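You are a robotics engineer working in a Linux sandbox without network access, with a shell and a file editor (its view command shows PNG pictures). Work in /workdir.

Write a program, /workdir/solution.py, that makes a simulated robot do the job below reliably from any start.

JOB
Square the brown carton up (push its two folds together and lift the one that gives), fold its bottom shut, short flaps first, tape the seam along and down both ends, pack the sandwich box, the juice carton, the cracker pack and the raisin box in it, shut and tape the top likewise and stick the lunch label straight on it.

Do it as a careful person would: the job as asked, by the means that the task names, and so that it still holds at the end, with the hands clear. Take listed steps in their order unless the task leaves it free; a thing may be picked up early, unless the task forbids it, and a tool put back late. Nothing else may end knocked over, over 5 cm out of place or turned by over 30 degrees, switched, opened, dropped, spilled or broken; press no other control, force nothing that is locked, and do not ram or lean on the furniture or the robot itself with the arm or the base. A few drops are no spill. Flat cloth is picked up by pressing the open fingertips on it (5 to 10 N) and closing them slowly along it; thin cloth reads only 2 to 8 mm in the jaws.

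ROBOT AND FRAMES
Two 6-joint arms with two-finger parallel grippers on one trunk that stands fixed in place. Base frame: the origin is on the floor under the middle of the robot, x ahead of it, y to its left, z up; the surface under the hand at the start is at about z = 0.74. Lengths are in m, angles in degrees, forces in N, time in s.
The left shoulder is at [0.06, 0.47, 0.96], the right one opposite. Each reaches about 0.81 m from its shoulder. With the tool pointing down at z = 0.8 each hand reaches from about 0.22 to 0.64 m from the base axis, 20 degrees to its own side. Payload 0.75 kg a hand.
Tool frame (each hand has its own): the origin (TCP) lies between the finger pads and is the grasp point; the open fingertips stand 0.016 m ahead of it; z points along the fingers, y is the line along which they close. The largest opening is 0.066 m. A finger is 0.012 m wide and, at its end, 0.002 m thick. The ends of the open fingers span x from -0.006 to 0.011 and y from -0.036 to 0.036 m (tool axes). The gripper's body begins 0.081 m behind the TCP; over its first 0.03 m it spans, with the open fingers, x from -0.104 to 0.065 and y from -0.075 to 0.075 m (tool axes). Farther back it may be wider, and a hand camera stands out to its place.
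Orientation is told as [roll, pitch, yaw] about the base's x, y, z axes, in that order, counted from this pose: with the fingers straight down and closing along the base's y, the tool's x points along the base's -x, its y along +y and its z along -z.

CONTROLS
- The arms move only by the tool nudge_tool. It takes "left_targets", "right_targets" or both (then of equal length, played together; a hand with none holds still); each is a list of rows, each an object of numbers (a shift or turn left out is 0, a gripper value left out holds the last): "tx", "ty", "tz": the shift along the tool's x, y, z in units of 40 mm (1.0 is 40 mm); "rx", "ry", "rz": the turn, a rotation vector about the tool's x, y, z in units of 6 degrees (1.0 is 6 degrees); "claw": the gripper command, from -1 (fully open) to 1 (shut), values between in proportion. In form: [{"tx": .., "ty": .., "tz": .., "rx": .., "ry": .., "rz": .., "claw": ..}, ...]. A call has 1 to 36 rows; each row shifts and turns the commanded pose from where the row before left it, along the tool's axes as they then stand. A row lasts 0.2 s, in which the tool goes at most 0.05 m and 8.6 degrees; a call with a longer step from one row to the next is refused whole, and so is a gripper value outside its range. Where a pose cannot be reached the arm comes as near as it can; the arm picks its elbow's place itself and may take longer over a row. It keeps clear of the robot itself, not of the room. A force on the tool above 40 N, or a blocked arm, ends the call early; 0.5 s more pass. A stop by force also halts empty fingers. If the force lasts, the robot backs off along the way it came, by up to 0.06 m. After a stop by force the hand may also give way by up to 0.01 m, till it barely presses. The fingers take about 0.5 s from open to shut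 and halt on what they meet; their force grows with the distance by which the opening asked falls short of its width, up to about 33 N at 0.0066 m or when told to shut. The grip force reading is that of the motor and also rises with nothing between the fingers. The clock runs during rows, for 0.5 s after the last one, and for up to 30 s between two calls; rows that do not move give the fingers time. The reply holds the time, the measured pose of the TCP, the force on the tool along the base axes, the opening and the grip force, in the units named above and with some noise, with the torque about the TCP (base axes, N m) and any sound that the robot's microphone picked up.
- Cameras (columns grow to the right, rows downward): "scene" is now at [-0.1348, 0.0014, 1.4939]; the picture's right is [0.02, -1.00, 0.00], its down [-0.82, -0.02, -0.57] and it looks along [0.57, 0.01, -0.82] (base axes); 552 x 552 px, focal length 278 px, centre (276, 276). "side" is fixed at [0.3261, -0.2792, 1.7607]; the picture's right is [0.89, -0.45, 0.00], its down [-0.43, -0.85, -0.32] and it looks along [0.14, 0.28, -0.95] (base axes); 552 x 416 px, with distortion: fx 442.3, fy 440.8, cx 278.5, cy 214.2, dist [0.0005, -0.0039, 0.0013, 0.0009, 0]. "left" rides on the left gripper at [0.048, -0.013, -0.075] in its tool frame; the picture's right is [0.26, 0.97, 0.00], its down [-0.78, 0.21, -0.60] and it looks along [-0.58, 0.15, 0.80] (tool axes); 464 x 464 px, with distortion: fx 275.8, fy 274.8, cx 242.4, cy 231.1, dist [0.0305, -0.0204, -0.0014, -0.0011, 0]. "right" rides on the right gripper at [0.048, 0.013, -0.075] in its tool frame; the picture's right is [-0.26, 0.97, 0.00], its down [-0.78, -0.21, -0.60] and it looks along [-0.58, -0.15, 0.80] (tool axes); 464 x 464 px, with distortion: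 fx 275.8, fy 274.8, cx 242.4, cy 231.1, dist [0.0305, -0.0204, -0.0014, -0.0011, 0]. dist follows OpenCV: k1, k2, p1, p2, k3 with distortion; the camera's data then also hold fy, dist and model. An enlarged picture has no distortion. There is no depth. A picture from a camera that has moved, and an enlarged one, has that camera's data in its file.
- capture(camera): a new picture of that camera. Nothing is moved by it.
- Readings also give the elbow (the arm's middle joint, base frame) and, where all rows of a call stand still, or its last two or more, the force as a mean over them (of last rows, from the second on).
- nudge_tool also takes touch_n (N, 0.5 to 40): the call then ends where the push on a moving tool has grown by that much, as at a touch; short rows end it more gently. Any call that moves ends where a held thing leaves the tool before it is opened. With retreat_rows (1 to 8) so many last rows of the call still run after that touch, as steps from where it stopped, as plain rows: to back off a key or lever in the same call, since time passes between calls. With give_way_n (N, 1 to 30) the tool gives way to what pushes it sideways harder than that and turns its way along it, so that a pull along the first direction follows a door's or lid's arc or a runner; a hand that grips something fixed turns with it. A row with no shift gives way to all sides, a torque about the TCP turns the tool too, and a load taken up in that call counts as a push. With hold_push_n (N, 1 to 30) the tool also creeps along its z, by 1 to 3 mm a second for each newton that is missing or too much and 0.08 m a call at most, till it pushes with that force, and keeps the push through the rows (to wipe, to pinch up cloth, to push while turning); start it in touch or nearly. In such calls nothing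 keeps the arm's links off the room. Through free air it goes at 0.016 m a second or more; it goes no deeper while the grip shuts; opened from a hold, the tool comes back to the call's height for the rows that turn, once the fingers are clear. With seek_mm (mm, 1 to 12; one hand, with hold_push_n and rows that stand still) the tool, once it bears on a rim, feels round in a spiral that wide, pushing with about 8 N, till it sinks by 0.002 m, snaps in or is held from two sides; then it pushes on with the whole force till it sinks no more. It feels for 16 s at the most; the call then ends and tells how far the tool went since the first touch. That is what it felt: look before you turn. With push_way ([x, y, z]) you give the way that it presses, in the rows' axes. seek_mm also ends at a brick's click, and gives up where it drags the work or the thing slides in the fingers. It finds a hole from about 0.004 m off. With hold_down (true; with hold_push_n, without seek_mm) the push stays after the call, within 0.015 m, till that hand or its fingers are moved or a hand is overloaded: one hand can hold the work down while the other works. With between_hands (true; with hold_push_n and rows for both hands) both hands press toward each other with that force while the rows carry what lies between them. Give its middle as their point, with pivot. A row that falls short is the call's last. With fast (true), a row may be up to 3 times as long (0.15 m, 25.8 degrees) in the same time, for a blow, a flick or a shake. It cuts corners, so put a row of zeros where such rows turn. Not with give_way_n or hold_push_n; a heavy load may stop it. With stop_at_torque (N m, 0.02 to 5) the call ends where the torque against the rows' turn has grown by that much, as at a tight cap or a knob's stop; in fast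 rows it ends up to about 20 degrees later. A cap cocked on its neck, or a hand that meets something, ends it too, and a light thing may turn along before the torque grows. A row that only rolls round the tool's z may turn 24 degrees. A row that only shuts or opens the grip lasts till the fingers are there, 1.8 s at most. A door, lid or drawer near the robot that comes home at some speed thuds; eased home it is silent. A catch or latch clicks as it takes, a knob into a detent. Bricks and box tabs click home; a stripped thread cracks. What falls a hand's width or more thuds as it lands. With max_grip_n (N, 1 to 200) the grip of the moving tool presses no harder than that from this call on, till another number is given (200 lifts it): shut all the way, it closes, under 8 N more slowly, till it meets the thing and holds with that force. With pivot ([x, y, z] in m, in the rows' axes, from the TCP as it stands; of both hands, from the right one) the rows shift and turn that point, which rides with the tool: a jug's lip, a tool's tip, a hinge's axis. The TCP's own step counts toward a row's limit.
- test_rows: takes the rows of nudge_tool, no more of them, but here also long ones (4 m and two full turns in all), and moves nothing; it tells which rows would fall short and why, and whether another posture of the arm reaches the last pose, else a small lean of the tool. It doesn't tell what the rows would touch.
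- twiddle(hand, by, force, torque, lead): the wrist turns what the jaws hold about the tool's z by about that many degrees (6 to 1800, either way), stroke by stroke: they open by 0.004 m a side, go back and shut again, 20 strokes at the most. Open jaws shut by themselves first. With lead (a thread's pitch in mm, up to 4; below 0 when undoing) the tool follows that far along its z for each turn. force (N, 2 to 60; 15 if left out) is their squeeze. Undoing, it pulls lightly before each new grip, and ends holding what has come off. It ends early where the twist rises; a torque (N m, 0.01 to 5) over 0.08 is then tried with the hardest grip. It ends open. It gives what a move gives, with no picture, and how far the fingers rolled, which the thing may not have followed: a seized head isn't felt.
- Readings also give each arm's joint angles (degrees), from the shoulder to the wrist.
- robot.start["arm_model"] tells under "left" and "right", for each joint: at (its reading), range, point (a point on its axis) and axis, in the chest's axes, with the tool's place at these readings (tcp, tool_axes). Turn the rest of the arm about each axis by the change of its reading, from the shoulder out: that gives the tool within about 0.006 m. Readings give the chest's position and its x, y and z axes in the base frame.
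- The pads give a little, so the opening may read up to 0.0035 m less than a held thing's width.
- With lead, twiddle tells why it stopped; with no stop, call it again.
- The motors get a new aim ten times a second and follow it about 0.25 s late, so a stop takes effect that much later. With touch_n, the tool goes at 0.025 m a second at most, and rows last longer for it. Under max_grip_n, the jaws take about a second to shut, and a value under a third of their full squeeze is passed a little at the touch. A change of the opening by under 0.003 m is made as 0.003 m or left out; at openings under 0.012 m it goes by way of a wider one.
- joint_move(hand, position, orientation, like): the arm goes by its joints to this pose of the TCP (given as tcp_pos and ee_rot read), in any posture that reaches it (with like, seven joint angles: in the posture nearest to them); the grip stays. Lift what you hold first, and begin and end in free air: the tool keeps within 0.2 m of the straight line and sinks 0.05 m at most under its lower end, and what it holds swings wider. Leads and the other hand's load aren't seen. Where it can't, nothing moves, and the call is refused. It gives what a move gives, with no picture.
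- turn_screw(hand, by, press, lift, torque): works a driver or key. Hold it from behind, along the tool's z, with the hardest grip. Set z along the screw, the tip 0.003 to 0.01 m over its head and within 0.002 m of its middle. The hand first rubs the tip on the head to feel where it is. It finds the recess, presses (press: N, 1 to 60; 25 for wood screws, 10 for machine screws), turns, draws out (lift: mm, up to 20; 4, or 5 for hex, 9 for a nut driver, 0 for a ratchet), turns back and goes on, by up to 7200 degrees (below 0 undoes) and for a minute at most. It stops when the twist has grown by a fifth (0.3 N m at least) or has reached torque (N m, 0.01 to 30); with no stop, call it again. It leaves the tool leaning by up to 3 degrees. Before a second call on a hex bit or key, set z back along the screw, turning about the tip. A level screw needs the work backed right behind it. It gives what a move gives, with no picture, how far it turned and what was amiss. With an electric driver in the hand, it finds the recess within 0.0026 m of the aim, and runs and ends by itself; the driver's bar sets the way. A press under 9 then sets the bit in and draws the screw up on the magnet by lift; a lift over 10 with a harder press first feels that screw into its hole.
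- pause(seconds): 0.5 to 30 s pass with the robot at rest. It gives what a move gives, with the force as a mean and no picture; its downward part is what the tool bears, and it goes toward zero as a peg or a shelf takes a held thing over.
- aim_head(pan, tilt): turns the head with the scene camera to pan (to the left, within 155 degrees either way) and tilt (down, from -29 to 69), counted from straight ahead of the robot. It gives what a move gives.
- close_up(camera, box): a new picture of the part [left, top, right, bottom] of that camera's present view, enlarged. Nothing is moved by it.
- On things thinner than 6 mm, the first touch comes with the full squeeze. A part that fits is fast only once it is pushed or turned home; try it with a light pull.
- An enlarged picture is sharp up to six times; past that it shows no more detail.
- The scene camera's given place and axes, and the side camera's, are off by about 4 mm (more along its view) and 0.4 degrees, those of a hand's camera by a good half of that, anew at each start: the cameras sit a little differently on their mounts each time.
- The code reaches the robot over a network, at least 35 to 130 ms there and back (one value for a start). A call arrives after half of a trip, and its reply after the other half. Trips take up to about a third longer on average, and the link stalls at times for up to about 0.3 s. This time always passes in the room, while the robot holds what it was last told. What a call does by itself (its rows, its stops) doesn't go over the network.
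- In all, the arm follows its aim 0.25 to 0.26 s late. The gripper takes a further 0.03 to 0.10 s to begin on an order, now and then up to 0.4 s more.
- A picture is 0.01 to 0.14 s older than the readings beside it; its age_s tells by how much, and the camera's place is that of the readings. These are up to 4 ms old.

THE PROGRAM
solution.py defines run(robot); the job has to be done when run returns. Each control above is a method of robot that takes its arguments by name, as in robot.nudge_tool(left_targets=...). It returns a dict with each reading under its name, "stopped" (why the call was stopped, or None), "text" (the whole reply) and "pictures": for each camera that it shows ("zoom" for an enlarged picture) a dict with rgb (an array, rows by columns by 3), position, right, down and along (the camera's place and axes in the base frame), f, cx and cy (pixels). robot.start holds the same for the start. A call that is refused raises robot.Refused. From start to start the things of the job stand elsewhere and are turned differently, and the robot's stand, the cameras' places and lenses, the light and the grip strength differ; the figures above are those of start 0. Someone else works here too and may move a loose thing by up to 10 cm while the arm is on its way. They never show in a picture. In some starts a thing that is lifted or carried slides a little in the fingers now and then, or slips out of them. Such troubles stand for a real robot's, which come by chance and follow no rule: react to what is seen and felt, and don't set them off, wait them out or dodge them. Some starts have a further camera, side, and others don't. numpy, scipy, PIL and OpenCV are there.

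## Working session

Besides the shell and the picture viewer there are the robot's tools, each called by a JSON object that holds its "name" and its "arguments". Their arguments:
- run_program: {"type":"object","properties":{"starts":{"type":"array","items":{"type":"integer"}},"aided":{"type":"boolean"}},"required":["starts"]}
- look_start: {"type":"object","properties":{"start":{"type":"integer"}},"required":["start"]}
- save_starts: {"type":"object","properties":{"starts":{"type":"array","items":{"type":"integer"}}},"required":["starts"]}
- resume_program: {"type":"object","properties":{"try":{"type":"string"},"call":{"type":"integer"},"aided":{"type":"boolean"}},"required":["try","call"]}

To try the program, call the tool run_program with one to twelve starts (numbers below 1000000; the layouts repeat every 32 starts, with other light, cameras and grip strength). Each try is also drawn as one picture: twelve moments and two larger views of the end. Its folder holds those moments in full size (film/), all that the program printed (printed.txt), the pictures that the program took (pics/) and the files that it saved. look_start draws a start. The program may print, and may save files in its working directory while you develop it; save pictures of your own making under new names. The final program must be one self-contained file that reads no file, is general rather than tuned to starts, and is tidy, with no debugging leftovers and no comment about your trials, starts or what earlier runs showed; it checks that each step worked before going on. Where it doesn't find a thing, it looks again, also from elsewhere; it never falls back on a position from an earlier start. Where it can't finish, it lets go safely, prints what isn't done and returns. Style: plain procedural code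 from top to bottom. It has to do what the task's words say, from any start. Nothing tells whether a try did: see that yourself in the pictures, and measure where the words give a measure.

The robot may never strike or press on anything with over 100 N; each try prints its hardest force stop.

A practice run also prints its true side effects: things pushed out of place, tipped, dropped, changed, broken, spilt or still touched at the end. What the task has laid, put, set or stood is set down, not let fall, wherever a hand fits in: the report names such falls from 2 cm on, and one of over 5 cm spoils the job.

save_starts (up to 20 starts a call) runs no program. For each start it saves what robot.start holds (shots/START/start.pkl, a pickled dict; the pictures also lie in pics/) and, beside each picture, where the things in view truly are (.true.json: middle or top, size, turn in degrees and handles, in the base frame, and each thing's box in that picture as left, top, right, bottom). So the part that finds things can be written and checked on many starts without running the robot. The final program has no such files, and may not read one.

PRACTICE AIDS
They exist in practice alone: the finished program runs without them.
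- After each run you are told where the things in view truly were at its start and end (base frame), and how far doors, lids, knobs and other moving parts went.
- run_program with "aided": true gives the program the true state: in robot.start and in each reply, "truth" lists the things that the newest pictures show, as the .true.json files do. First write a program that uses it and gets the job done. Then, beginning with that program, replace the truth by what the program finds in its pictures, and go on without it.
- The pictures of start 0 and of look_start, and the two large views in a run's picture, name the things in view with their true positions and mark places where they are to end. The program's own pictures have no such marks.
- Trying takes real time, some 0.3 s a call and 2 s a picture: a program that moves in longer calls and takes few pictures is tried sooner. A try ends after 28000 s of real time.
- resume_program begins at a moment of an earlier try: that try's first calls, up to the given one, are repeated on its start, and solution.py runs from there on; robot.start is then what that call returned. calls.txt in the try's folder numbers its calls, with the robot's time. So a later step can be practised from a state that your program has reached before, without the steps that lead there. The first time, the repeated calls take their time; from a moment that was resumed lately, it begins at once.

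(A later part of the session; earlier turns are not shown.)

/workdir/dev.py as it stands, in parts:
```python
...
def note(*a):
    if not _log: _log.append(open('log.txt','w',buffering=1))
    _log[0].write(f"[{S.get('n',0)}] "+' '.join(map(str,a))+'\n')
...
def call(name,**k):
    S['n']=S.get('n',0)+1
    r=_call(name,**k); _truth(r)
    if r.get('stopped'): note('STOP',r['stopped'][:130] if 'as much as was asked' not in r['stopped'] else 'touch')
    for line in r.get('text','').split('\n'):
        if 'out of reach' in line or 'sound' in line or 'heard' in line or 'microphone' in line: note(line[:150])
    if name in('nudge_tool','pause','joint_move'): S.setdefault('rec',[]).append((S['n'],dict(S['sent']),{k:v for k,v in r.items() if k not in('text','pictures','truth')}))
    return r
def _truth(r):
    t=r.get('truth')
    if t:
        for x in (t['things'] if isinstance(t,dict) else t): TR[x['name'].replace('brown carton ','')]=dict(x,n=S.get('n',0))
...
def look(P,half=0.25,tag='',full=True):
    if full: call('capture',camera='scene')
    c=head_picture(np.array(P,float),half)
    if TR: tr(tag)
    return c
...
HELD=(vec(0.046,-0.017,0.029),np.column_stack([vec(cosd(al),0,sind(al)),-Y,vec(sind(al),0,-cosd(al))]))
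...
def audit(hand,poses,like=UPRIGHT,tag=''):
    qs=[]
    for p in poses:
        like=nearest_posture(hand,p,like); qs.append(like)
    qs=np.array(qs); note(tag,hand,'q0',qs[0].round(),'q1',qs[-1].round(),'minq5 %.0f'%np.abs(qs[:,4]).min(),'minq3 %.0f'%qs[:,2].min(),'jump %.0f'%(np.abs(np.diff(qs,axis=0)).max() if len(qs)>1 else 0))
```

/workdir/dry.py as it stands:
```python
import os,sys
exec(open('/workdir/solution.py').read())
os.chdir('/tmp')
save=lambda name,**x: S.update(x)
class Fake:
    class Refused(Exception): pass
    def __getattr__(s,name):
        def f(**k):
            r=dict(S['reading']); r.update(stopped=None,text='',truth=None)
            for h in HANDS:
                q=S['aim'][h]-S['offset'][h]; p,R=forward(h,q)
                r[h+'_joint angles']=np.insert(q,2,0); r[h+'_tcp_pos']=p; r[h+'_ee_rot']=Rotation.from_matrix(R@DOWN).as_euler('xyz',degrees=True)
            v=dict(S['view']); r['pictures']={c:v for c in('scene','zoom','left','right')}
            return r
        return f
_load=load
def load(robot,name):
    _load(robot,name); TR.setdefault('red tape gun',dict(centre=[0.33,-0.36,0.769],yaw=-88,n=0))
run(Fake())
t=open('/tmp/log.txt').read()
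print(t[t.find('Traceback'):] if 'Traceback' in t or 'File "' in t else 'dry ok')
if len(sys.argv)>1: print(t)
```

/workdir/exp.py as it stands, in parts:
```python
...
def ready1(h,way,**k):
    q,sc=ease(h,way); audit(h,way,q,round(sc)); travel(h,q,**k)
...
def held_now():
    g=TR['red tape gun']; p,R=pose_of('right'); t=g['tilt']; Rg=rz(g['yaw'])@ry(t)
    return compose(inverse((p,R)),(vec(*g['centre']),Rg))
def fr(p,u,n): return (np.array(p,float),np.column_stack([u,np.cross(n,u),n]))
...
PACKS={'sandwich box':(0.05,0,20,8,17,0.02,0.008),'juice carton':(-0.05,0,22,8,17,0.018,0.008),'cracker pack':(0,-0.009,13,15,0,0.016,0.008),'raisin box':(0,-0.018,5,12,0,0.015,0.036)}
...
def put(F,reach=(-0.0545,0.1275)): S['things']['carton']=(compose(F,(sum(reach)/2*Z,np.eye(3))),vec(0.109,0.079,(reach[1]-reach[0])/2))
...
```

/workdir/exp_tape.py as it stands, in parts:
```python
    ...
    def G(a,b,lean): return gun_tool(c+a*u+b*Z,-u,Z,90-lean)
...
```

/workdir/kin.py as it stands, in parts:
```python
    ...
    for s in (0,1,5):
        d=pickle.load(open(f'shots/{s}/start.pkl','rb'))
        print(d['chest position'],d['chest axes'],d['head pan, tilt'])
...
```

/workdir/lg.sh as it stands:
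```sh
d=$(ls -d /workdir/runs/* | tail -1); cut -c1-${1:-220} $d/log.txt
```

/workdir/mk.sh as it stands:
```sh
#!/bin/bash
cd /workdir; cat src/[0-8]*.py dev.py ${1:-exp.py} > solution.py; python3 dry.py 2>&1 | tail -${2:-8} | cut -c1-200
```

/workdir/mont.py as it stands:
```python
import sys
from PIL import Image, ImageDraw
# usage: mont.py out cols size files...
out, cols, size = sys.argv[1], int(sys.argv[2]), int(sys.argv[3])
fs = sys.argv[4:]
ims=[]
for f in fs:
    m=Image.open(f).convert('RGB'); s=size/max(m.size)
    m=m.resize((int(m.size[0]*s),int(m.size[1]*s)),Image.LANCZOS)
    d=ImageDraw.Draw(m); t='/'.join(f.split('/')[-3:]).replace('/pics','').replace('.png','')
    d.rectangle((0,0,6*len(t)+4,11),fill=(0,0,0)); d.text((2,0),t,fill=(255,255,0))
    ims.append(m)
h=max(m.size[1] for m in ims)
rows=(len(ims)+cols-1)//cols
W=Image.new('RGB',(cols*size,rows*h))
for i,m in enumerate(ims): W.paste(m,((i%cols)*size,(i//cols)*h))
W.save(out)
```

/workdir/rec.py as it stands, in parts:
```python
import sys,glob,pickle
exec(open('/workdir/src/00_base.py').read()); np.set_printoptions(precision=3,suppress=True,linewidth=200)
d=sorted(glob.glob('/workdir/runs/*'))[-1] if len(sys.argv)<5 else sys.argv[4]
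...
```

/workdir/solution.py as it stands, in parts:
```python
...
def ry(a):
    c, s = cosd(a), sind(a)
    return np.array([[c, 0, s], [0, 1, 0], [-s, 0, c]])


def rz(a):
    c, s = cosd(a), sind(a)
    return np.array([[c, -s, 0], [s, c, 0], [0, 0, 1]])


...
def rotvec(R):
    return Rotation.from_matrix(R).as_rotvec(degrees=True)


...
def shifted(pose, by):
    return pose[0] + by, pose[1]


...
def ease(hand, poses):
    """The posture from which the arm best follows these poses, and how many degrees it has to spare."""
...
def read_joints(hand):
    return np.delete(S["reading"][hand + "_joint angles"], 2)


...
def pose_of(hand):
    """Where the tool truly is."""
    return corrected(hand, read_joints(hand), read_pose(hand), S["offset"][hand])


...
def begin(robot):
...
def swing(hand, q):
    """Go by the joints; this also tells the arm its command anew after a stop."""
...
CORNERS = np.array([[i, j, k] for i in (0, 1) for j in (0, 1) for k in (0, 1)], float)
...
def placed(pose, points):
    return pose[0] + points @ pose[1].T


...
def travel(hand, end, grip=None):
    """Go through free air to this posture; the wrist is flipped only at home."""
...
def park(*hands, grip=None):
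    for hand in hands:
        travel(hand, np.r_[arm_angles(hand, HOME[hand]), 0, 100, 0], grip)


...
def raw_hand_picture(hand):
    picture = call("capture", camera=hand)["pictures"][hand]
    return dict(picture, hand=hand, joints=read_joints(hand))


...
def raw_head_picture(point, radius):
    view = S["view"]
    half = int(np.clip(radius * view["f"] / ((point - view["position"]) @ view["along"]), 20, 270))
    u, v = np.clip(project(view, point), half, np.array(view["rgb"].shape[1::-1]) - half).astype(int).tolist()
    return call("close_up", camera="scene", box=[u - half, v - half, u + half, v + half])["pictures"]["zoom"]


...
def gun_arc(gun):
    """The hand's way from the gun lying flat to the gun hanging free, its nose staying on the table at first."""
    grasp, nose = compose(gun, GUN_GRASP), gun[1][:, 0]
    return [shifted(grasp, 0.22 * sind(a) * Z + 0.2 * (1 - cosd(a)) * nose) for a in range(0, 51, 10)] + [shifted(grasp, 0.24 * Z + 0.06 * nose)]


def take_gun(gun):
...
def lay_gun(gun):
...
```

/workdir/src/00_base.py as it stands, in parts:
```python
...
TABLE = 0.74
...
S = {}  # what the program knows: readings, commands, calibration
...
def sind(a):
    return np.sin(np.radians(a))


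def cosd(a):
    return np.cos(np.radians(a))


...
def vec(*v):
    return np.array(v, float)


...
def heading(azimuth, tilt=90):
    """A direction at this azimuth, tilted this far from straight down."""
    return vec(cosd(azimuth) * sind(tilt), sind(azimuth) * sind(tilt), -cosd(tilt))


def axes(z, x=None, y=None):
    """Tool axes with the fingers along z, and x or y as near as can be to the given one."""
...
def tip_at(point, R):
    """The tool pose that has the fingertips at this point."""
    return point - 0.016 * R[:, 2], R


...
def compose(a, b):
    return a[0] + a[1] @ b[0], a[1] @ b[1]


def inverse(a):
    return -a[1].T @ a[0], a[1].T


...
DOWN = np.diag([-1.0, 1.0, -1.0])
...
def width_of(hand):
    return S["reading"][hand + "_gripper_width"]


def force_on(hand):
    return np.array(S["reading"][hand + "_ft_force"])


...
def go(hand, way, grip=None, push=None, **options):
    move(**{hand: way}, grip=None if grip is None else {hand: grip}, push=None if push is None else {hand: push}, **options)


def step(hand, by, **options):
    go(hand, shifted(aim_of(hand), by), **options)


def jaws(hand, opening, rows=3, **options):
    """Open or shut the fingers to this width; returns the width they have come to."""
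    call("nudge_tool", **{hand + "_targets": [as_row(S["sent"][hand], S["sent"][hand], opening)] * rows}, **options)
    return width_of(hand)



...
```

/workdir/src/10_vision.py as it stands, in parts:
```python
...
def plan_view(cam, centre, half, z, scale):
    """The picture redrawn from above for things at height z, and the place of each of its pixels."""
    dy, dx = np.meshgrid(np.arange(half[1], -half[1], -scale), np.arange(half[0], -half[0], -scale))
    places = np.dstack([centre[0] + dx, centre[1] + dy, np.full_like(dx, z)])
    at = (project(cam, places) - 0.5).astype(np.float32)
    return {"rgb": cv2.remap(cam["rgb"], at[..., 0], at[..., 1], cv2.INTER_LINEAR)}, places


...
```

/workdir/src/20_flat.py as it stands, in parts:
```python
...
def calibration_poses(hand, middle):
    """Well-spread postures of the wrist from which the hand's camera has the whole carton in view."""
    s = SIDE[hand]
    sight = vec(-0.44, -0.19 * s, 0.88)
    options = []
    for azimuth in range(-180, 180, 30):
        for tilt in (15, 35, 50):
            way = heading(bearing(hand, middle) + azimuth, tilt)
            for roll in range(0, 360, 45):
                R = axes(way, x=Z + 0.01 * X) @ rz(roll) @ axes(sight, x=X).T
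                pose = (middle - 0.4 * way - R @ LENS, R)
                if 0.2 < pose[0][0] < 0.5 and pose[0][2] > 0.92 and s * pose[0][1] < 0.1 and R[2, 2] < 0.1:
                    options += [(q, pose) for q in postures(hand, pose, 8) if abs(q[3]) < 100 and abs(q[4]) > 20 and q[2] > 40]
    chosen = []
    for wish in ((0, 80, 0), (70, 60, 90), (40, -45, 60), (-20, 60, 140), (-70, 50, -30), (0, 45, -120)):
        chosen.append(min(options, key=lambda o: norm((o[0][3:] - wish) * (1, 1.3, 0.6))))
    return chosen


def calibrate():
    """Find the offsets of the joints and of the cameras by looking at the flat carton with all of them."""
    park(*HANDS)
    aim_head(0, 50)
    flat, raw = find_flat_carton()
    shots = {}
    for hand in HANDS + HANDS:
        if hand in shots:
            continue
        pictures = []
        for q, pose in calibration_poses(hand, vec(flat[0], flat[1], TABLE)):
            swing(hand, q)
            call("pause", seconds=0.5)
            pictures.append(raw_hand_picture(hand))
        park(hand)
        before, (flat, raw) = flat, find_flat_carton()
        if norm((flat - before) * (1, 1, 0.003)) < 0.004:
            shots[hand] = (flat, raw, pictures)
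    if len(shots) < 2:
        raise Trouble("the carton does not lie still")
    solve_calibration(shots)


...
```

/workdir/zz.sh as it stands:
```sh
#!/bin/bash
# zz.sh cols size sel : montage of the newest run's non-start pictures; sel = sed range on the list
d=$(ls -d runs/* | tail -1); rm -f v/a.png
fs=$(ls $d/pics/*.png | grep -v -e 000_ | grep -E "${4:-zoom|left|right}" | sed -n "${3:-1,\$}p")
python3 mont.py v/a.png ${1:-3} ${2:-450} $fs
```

View /workdir/v/a.png

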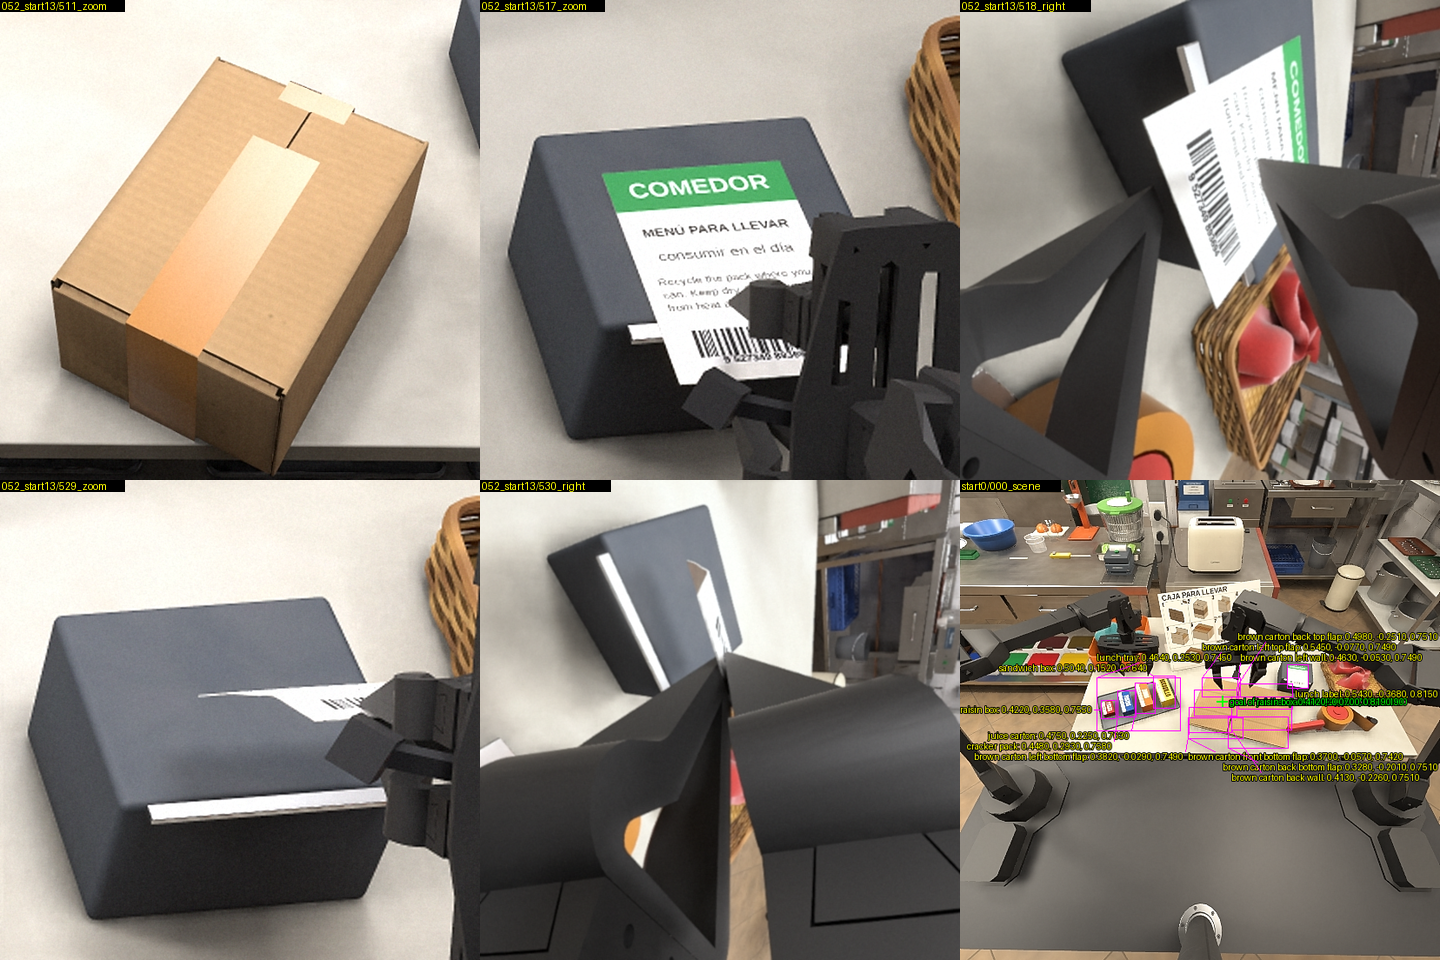

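```bash
cd /workdir && cat exp_head.py - > exp.py <<'E'
def main(robot):
    load(robot,'y'); C=fr((0.354,-0.049,0.792),heading(-29),Z); u,w=C[1][:,0],C[1][:,1]; put(C,(-0.0545,0.0545))
    top=0.059; w0=-0.033
    def P(a,h,ga): return compose(C,tip_at(vec(a,w0,top+h),axes(X*cosd(ga)-Z*sind(ga),x=Y)))
    def see(tag): look(C[0]+0.06*Z,0.14,tag,False); t=TR['lunch label']; note(compose(inverse(C),(vec(*t['centre']),DOWN))[0],t['yaw'],t['tilt'],t['foot_top_z'],force_on('right'),width_of('right'))
    step('right',0.03*Z)
    way=[P(-0.021,0.1,33),P(-0.021,0.07,33)]+[P(0.057-0.102*cosd(a),0.102*sind(a)+0.004,g) for a,g in ((35,34),(25,36),(15,38),(7,40),(0,42))]
    audit('right',way,S['aim']['right'])
    go('right',way[0],speed=0.08); see('over'); go('right',way[1],speed=0.04); see('near')
    go('right',way[2:4],speed=0.03); see('25'); go('right',way[4:],speed=0.03); see('0'); save('z')
    def Lp(a,h): return compose(C,tip_at(vec(a,w0,top+h),axes(-Z-0.6*Y,x=Y)))
    ready1('left',[Lp(0.0,0.05),Lp(0.0,0)],grip=0.04); go('left',Lp(0,0),speed=0.05); go('left',Lp(0,0),push=-8*Z,least=3); see('held')
    jaws('right',0.012); see('open'); step('right',-0.03*u,speed=0.03); see('out'); step('right',0.05*Z-0.03*u); see('away'); save('z2')
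    go('left',Lp(0,0.03),push=0*Z); see('free')
E
./mk.sh && python3 dry.py v | grep q0
```

```text
dry ok
[463]  right q0 [ 78.  35.  76. 127. -93.  26.] q1 [ 79.  41.  79. 134. -82.  33.] minq5 82 minq3 76 jump 3
[471] 17 left q0 [ 54.  48.  49.  29.  72. -72.] q1 [ 54.  50.  54.  31.  66. -76.] minq5 66 minq3 49 jump 6
```

```bash
cd /workdir && sed -i 's/    def Lp(a,h): .*/    def Lp(a,h): return across_seam(C,a+0.015,w0-0.015,h+0.005)/; s/grip=0.04); go/grip=0); go/' exp.py && ./mk.sh && python3 dry.py v | grep q0
```

```text
dry ok
[463]  right q0 [ 78.  35.  76. 127. -93.  26.] q1 [ 79.  41.  79. 134. -82.  33.] minq5 82 minq3 76 jump 3
[471] 9 left q0 [46. 52. 62. 78. 68. 71.] q1 [46. 57. 62. 80. 67. 66.] minq5 67 minq3 62 jump 5
```

{"name": "resume_program", "arguments": {"try": "052_start13", "call": 462, "aided": true}}

```text
start 13: the program ran to its end; ended at 855 s after 21 calls; force stops 0; side effects: none; picture: runs/053_start13/film.png
truly, at the start (base frame, m): brown carton middle [0.434, 0.088, 0.742], turned -79.0 degrees; sandwich box middle [0.519, 0.501, 0.764], turned 3.0 degrees; brown carton inside top [0.391, 0.079, 0.818], turned -79.0 degrees; juice carton middle [0.524, 0.423, 0.763], turned 3.0 degrees; cracker pack middle [0.527, 0.35, 0.758], turned 3.0 degrees; raisin box middle [0.531, 0.28, 0.755], turned 3.0 degrees; lunch label middle [0.506, -0.289, 0.815], turned -84.0 degrees; brown carton back bottom flap middle [0.375, -0.076, 0.751], turned to 0.0 degrees (shut 90.0, open 0.0); brown carton back wall middle [0.462, -0.06, 0.751], turned to 178.0 degrees (shut 90.0, open 0.0); brown carton front bottom flap middle [0.347, 0.071, 0.742], turned to 0.0 degrees (shut 90.0, open 0.0); brown carton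 left bottom flap middle [0.345, 0.102, 0.748], turned to 0.0 degrees (shut 90.0, open 0.0); brown carton left wall middle [0.429, 0.117, 0.748], turned to 2.0 degrees (shut 90.0, open 0.0); brown carton back top flap middle [0.549, -0.043, 0.751], turned to 0.0 degrees (shut 90.0, open 0.0); brown carton front top flap middle [0.522, 0.104, 0.742], turned to 0.0 degrees (shut 90.0, open 0.0); brown carton left top flap middle [0.512, 0.133, 0.748], turned to 0.0 degrees (shut 90.0, open 0.0); lunch tray middle [0.525, 0.393, 0.745], turned 3.0 degrees
truly, at the end (base frame, m): brown carton middle [0.397, 0.014, 0.792], turned -30.0 degrees; cracker pack middle [0.553, 0.435, 0.758], turned 3.0 degrees; lunch label middle [0.331, -0.081, 0.845], turned -120.0 degrees; brown carton back top flap middle [0.34, -0.087, 0.843], turned to 90.2 degrees (shut 90.0, open 0.0); brown carton front top flap middle [0.378, -0.02, 0.843], turned to 90.3 degrees (shut 90.0, open 0.0); brown carton right top flap middle [0.418, -0.088, 0.839], turned to 89.9 degrees (shut 90.0, open 0.0); brown carton left top flap middle [0.299, -0.019, 0.839], turned to 89.9 degrees (shut 90.0, open 0.0); brown carton back wall middle [0.321, -0.12, 0.792], turned to 90.4 degrees (shut 90.0, open 0.0); brown carton left wall middle [0.266, 0.0, 0.792], turned to 89.6 degrees (shut 90.0, open 0.0); brown carton right wall middle [0.451, -0.107, 0.792], turned to 89.6 degrees (shut 90.0, open 0.0); label feeder middle [0.532, -0.287, 0.777], turned -84.0 degrees; red tape gun middle [0.367, -0.373, 0.769], turned -87.0 degrees
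truly, parts that move: brown carton back bottom flap turns from 90 (shut) to 0 (open) degrees: 0 at the start, 0 to 0 on the way, 0 at the end; brown carton back wall turns from 90 (shut) to 0 (open) degrees: 178 at the start, 90.4 to 178 on the way, 90.4 at the end; brown carton front bottom flap turns from 90 (shut) to 0 (open) degrees: 0 at the start, 0 to 0 on the way, 0 at the end; brown carton left bottom flap turns from 90 (shut) to 0 (open) degrees: 0 at the start, 0 to 0 on the way, 0 at the end; brown carton left wall turns from 90 (shut) to 0 (open) degrees: 2 at the start, 2 to 89.6 on the way, 89.6 at the end; brown carton back top flap turns from 90 (shut) to 0 (open) degrees: 0 at the start, 0 to 90.3 on the way, 90.2 at the end; brown carton front top flap turns from 90 (shut) to 0 (open) degrees: 0 at the start, 0 to 90.3 on the way, 90.3 at the end; brown carton left top flap turns from 90 (shut) to 0 (open) degrees: 0 at the start, 0 to 90 on the way, 89.9 at the end
```

```bash
cd /workdir && ./lg.sh 200 | grep -v ' c\[' ; ./zz.sh 3 440
```

```text
[463]  right q0 [ 78.  35.  76. 127. -93.  26.] q1 [ 79.  41.  79. 134. -82.  33.] minq5 82 minq3 76 jump 3
[465] [ 0.0071 -0.0395  0.13  ] -120.0 47 [0.884, 0.961] [ -2.5 -10.5  -0.1] 0.0003
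[467] [ 0.0065 -0.0364  0.101 ] -120.0 46 [0.854, 0.931] [-0.4  2.2  3.9] 0.0003
[469] [-0.0011 -0.0372  0.085 ] -120.0 35 [0.844, 0.909] [-0.8 -4.   3. ] 0.0003
[471] [-0.0064 -0.0379  0.065 ] -120.0 1 [0.845, 0.87] [-1.4  3.6  8.5] 0.0003
[471] CK z
[471] 9 left q0 [46. 52. 62. 78. 68. 71.] q1 [46. 57. 62. 80. 67. 66.] minq5 67 minq3 62 jump 5
[475] [-0.0001 -0.0389  0.065 ] -120.0 0 [0.844, 0.87] [-0.8  0.9  7.8] 0.0003
[477] [-0.0032 -0.0395  0.061 ] -120.0 0 [0.844, 0.861] [-0.8 -0.9  3.7] 0.0122
[479] [-0.0046 -0.0391  0.053 ] -120.0 0 [0.844, 0.846] [ -1.1 -11.2   1.9] 0.0122
[481] [-0.0046 -0.0391  0.053 ] -120.0 0 [0.844, 0.846] [ 0.9  0.3 -5.3] 0.0122
[481] CK z2
[483] [-0.0046 -0.0391  0.053 ] -120.0 0 [0.844, 0.846] [ 0.1  0.2 -4.9] 0.0122
```

View /workdir/v/a.png

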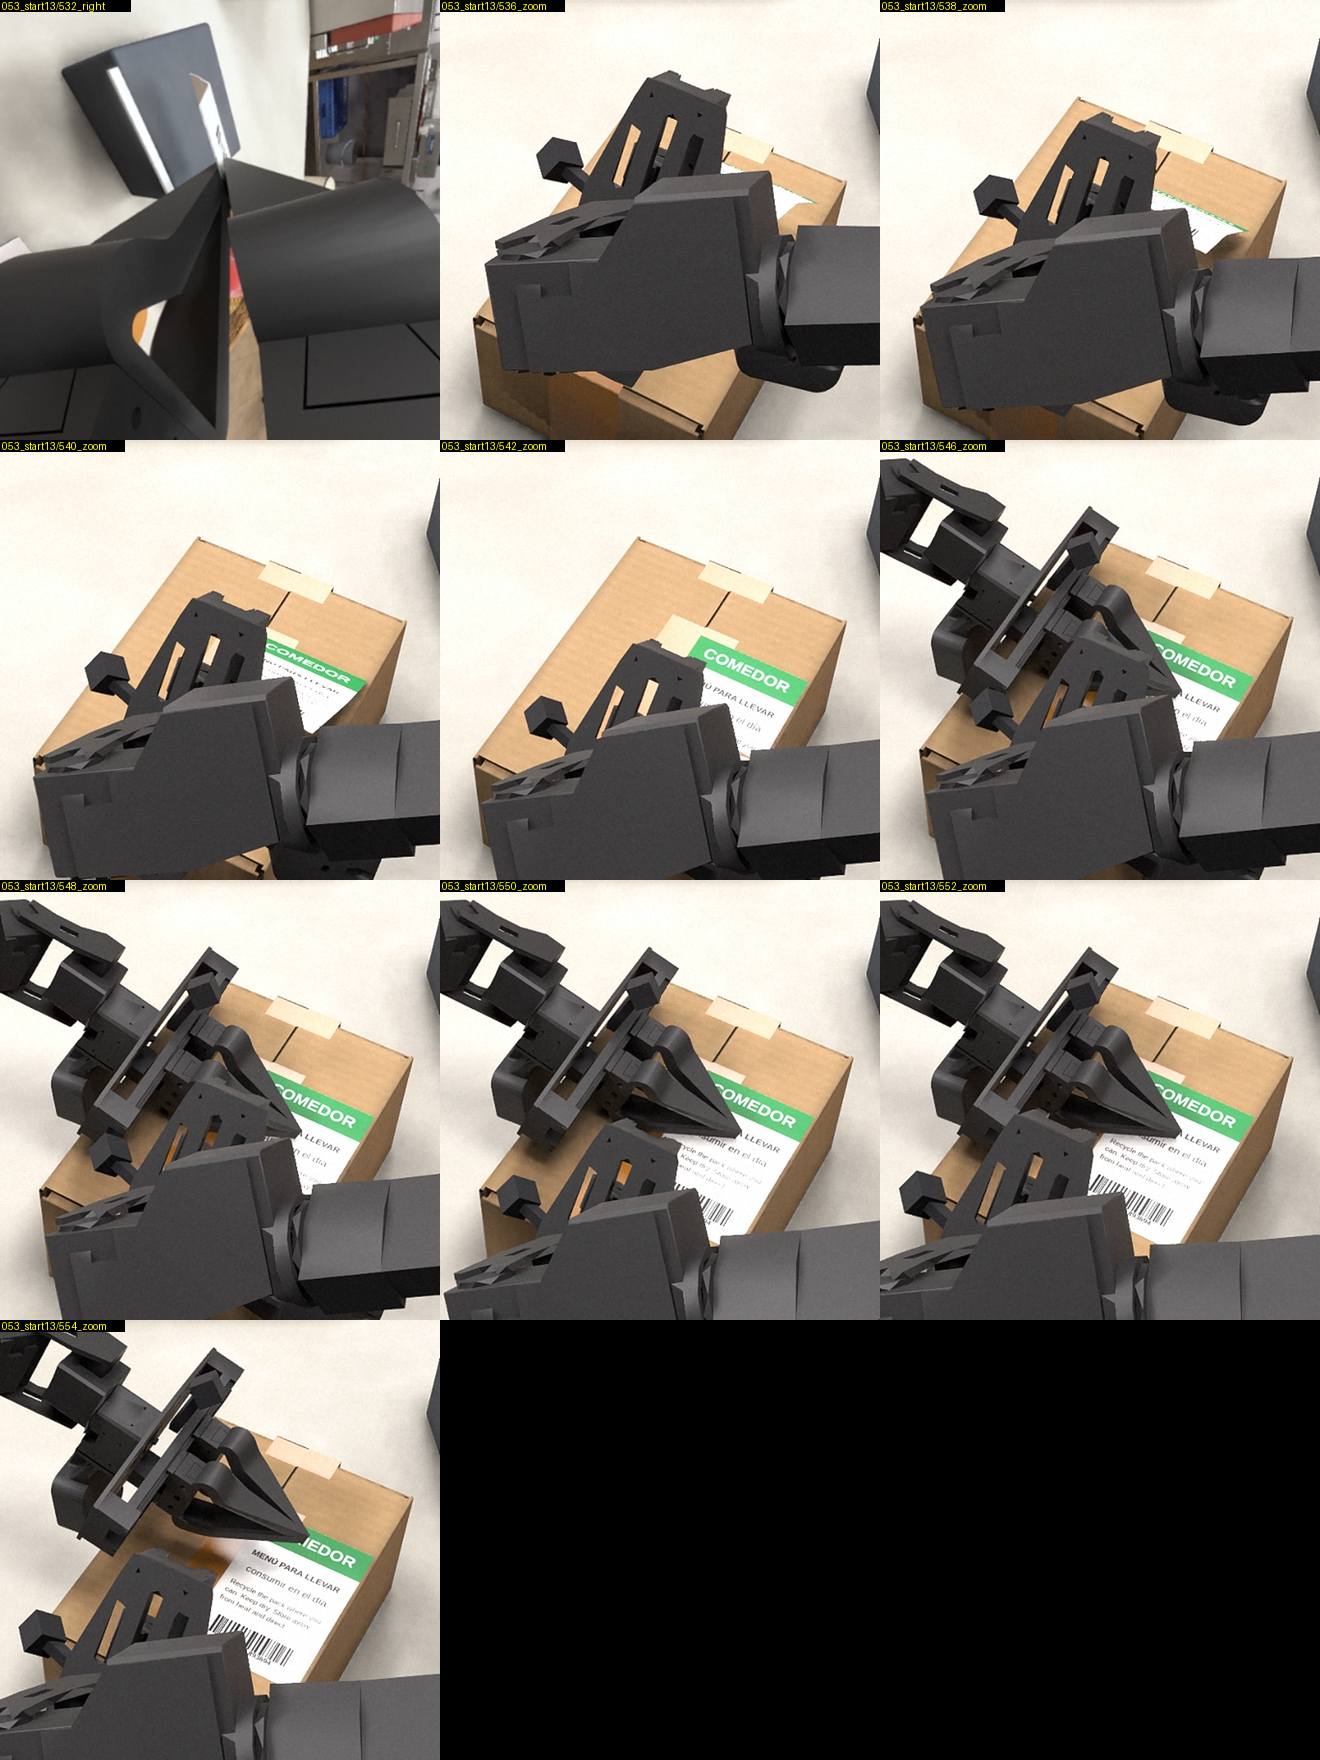

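```bash
cd /workdir
cat lay.py; python3 lay.py | head -20; ls v
```

```text
import json,glob,numpy as np,cv2
def things(s):
    out={}
    for f in glob.glob(f'shots/{s}/pics/*.true.json'):
        t=json.load(open(f))
        for x in (t['things'] if isinstance(t,dict) else t): out[x['name']]=x
    return out
if __name__=='__main__':
    W,H=400,200; im=np.full((H*4,W*4,3),255,np.uint8); sc=330
    for s in range(16):
        T=things(s); ox,oy=(s%4)*W,(s//4)*H
        def px(p): return (int(ox+W/2-p[1]*sc),int(oy+H-(p[0]-0.15)*sc))
        def rect(c,a,b,yaw,col):
            u=np.array([np.cos(np.radians(yaw)),np.sin(np.radians(yaw))]); w=np.array([-u[1],u[0]])
            cv2.polylines(im,[np.array([px(np.array(c[:2])+i*a/2*u+j*b/2*w) for i,j in((1,1),(1,-1),(-1,-1),(-1,1))])],True,col,1)
        for n,x in T.items():
            if 'size' in x and 'centre' in x and 'yaw' in x:
                if n=='brown carton':
                    u=np.array([np.cos(np.radians(x['yaw'])),np.sin(np.radians(x['yaw']))]); rect(np.array(x['centre'][:2])+0.075*u,0.36,0.255,x['yaw'],(0,100,200))
                else: rect(x['centre'],x['size'][0],x['size'][1],x['yaw'],(0,0,255) if 'gun' in n else (0,150,0) if 'label' in n else (120,120,120))
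        for xx in(0.3,0.4,0.5,0.6): cv2.line(im,px((xx,0.01)),px((xx,-0.01)),(0,0,0))
        for yy in(-0.2,-0.1,0,0.1,0.2): cv2.line(im,px((0.16,yy)),px((0.18,yy)),(0,0,0))
        cv2.putText(im,str(s),(ox+5,oy+20),0,0.6,(0,0,0)); cv2.rectangle(im,(ox,oy),(ox+W,oy+H),(200,200,200))
    cv2.imwrite('v/lay.png',im)
    print(sorted(set(n for s in range(16) for n in things(s) if 'brown' not in n)))
['cane basket', 'cracker pack', 'juice carton', 'label feeder', 'lunch label', 'lunch tray', 'raisin box', 'red napkin', 'red tape gun', 'sandwich box', 'teal t-shirt']
a.png
lay.png
m0.png
```

```bash
cd /workdir && cat > plans.py <<'E'
import pickle,sys
exec(open('src/00_base.py').read()); exec(open('src/10_vision.py').read())
ims=[]
for s in range(16):
    st=pickle.load(open(f'shots/{s}/start.pkl','rb')); cam=st['pictures'].get('side') or st['pictures']['scene']
    cam=st['pictures']['scene']
    p,_=plan_view(cam,vec(0.48,0),(0.32,0.66),TABLE+0.02,0.0033); im=p['rgb'].copy(); cv2.putText(im,str(s),(5,20),0,0.6,(255,0,0),2)
    for x in (0.3,0.4,0.5,0.6): cv2.circle(im,(int(0.66/0.0033),int((0.8-x)/0.0033)),2,(0,0,255),-1)
    ims.append(im)
cv2.imwrite('v/a.png',np.vstack([np.hstack(ims[i:i+4]) for i in range(0,16,4)])[...,::-1])
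E
python3 plans.py
```

```text
(no output)
```

View /workdir/v/a.png

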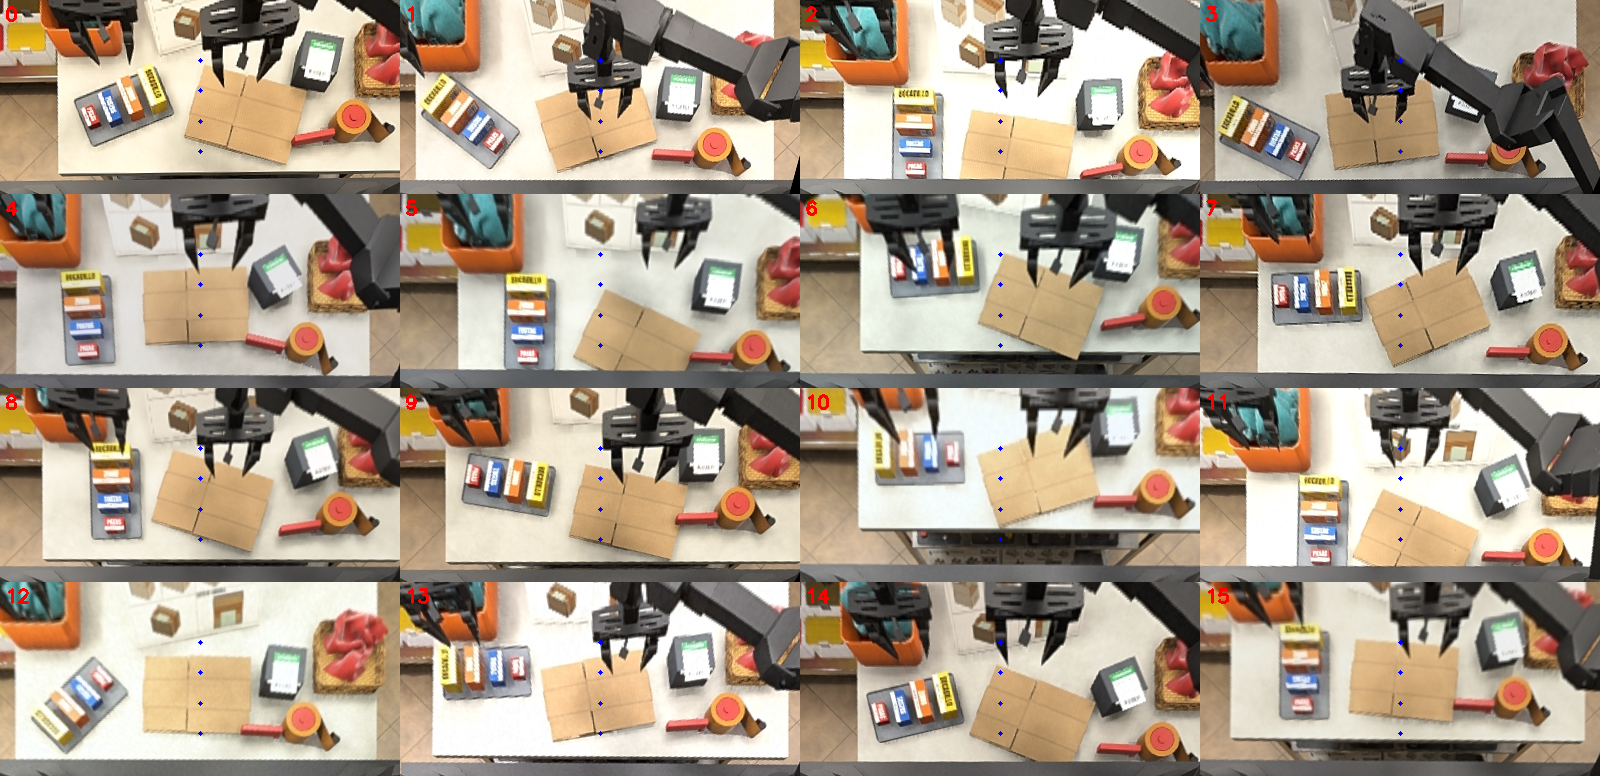

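View /workdir/v/lay.png

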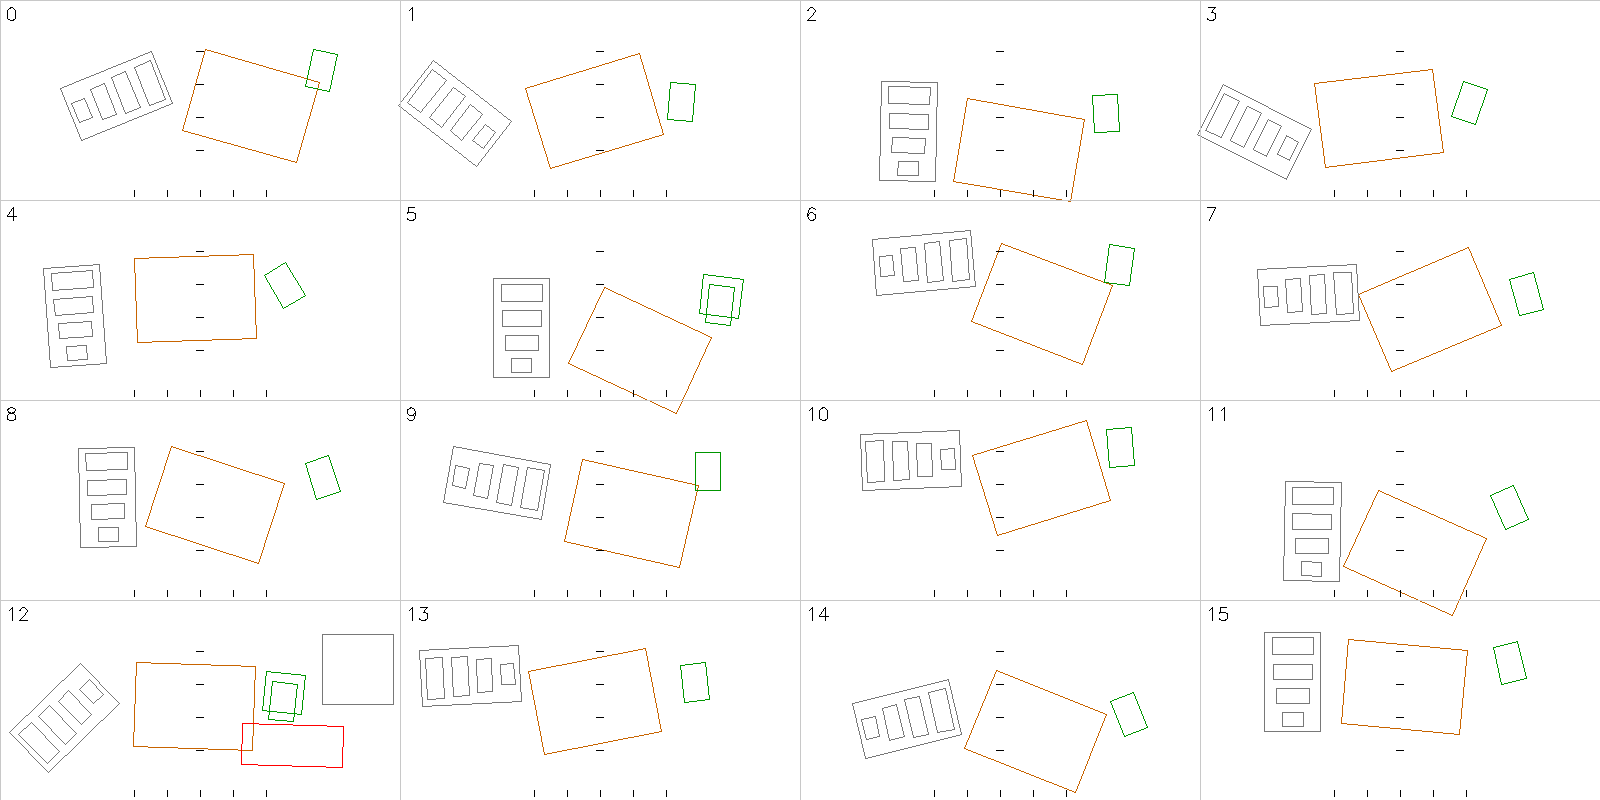

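```bash
cd /workdir && python3 - <<'E'
import re
p='src/20_flat.py'; s=open(p).read()
s=s.replace("""            swing(hand, q)
            call("pause", seconds=0.5)
""","""            travel(hand, q)
""").replace("for wish in ((0, 80, 0), (70, 60, 90), (40, -45, 60), (-20, 60, 140), (-70, 50, -30), (0, 45, -120)):","for wish in ((0, 80, 0), (70, 60, 90), (-20, 60, 140), (-70, 50, -30), (0, 45, -120), (40, -45, 60)):")
open(p,'w').write(s)
E
cat exp_head.py - > exp.py <<'E'
def main(robot):
    D={}
    def keep(tag,pic): D[tag]=(dict(pic),{k:dict(v) for k,v in TR.items()})
    try:
        begin(robot); _truth(robot.start)
        global solve_calibration
        solve=solve_calibration
        def solve_calibration(shots):
            D['shots']={h:(f,{k:v for k,v in r.items() if k!='shades'},[dict(p) for p in ps]) for h,(f,r,ps) in shots.items()}; solve(shots)
        calibrate(); note('clock',S['reading']['clock']); D['cal']=(S['head'],S['offset'],S['mount'])
        keep('all',call('capture',camera='scene')['pictures']['scene'])
        keep('left',raw_head_picture(vec(0.45,0.35,TABLE),0.36)); keep('right',raw_head_picture(vec(0.45,-0.35,TABLE),0.33))
        note(sorted(k for k in TR if 'flap' not in k and 'wall' not in k))
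        keep('tray',raw_head_picture(vec(*TR['lunch tray']['centre']),0.2))
        keep('gun',raw_head_picture(vec(*TR['red tape gun']['centre']),0.19))
        keep('label',raw_head_picture(vec(*TR['lunch label']['centre']),0.12))
        for name in PACKS:
            u0,w0,lp,tilt,sg,end,base=PACKS[name]; t=TR[name]; l,b,h=t['size']
            grasp=tip_at(vec(0,end-l/2,h/2-0.014),axes(-Z*cosd(lp)-Y*sind(lp),x=Y)); opts=[]
            for k in (90,-90):
                g=compose((vec(*t['centre']),rz(t['yaw']+k)),grasp); q,sc=ease('left',[shifted(g,0.06*Z),g]); opts.append((sc+(min(q[2],70) if q is not None else 0),k,g))
            sc,k,g=max(opts,key=lambda o:o[0])
            try:
                ready1('left',[shifted(g,0.09*Z),g],grip=0.066); keep(name+' 9',raw_hand_picture('left'))
                go('left',shifted(g,0.03*Z),speed=0.07); keep(name+' 3',raw_hand_picture('left')); note(name,TR[name]['centre'],t['centre']); go('left',shifted(g,0.09*Z))
            except Trouble as e: note(name,e)
        park('left')
        t=TR['lunch label']; Lb=(vec(*t['centre']),rz(t['yaw']+90)); ga=33; f=TR['label feeder']
        S['things']['feeder']=((vec(*f['centre']),rz(f['yaw'])),vec(*f['size'])/2)
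        g=compose(Lb,tip_at(vec(-0.057+0.011,0,0),axes(X*cosd(ga)-Z*sind(ga),x=Y))); a=Lb[1][:,0]
        try:
            ready1('right',[shifted(g,0.05*Z-0.03*a),g],grip=0.036); keep('label 5',raw_hand_picture('right'))
        except Trouble as e: note('label',e)
        g=TR['red tape gun']; G=(vec(*g['centre']),rz(g['yaw'])); way=gun_arc(G)
        ready1('right',[shifted(way[0],0.08*Z)]+way,grip=0.066); keep('gun 8',raw_hand_picture('right'))
        go('right',shifted(way[0],0.03*Z)); keep('gun 3',raw_hand_picture('right')); g=TR['red tape gun']; note(g['centre'],G[0]); G=(vec(*g['centre']),rz(g['yaw']))
        take_gun(G); note('width',width_of('right'))
        def show(tag):
            p=raw_head_picture(compose(pose_of('right'),HELD)[0],0.2); keep(tag,dict(p,tool=pose_of('right'))); h=held_now(); note(tag,TR['red tape gun']['centre'],TR['red tape gun']['yaw'],TR['red tape gun']['tilt'],h[0],rotvec(HELD[1].T@h[1]).round(),width_of('right'),read_joints('right').round())
        show('held 2'); keep('held cam',raw_hand_picture('right'))
        eye=S['view']['position']; c=G[0]+(eye-G[0])*0.27
        S['held']['right']=placed(HELD,(CORNERS-0.5)*(0.307,0.125,0.058))
        for tag,R in (('held 1',G[1]@ry(15)),('held 3',rz(-10)@np.column_stack([-Z,X,-Y]))):
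            try: ready1('right',[compose((c+(0.03*Z if '3' in tag else 0),R),inverse(HELD))]); show(tag)
            except Trouble as e: note(tag,e)
        lay_gun(G); del S['held']['right']; park('right'); keep('gun after',raw_head_picture(G[0],0.19)); note(TR['red tape gun']['centre'],G[0],TR['red tape gun']['yaw'],S['reading']['clock'])
    finally: pickle.dump(D,open('data.pkl','wb'))
E
cat src/[0-8]*.py dev.py exp.py > solution.py; python3 -c "import ast;ast.parse(open('solution.py').read())"
```

```text
(no output)
```

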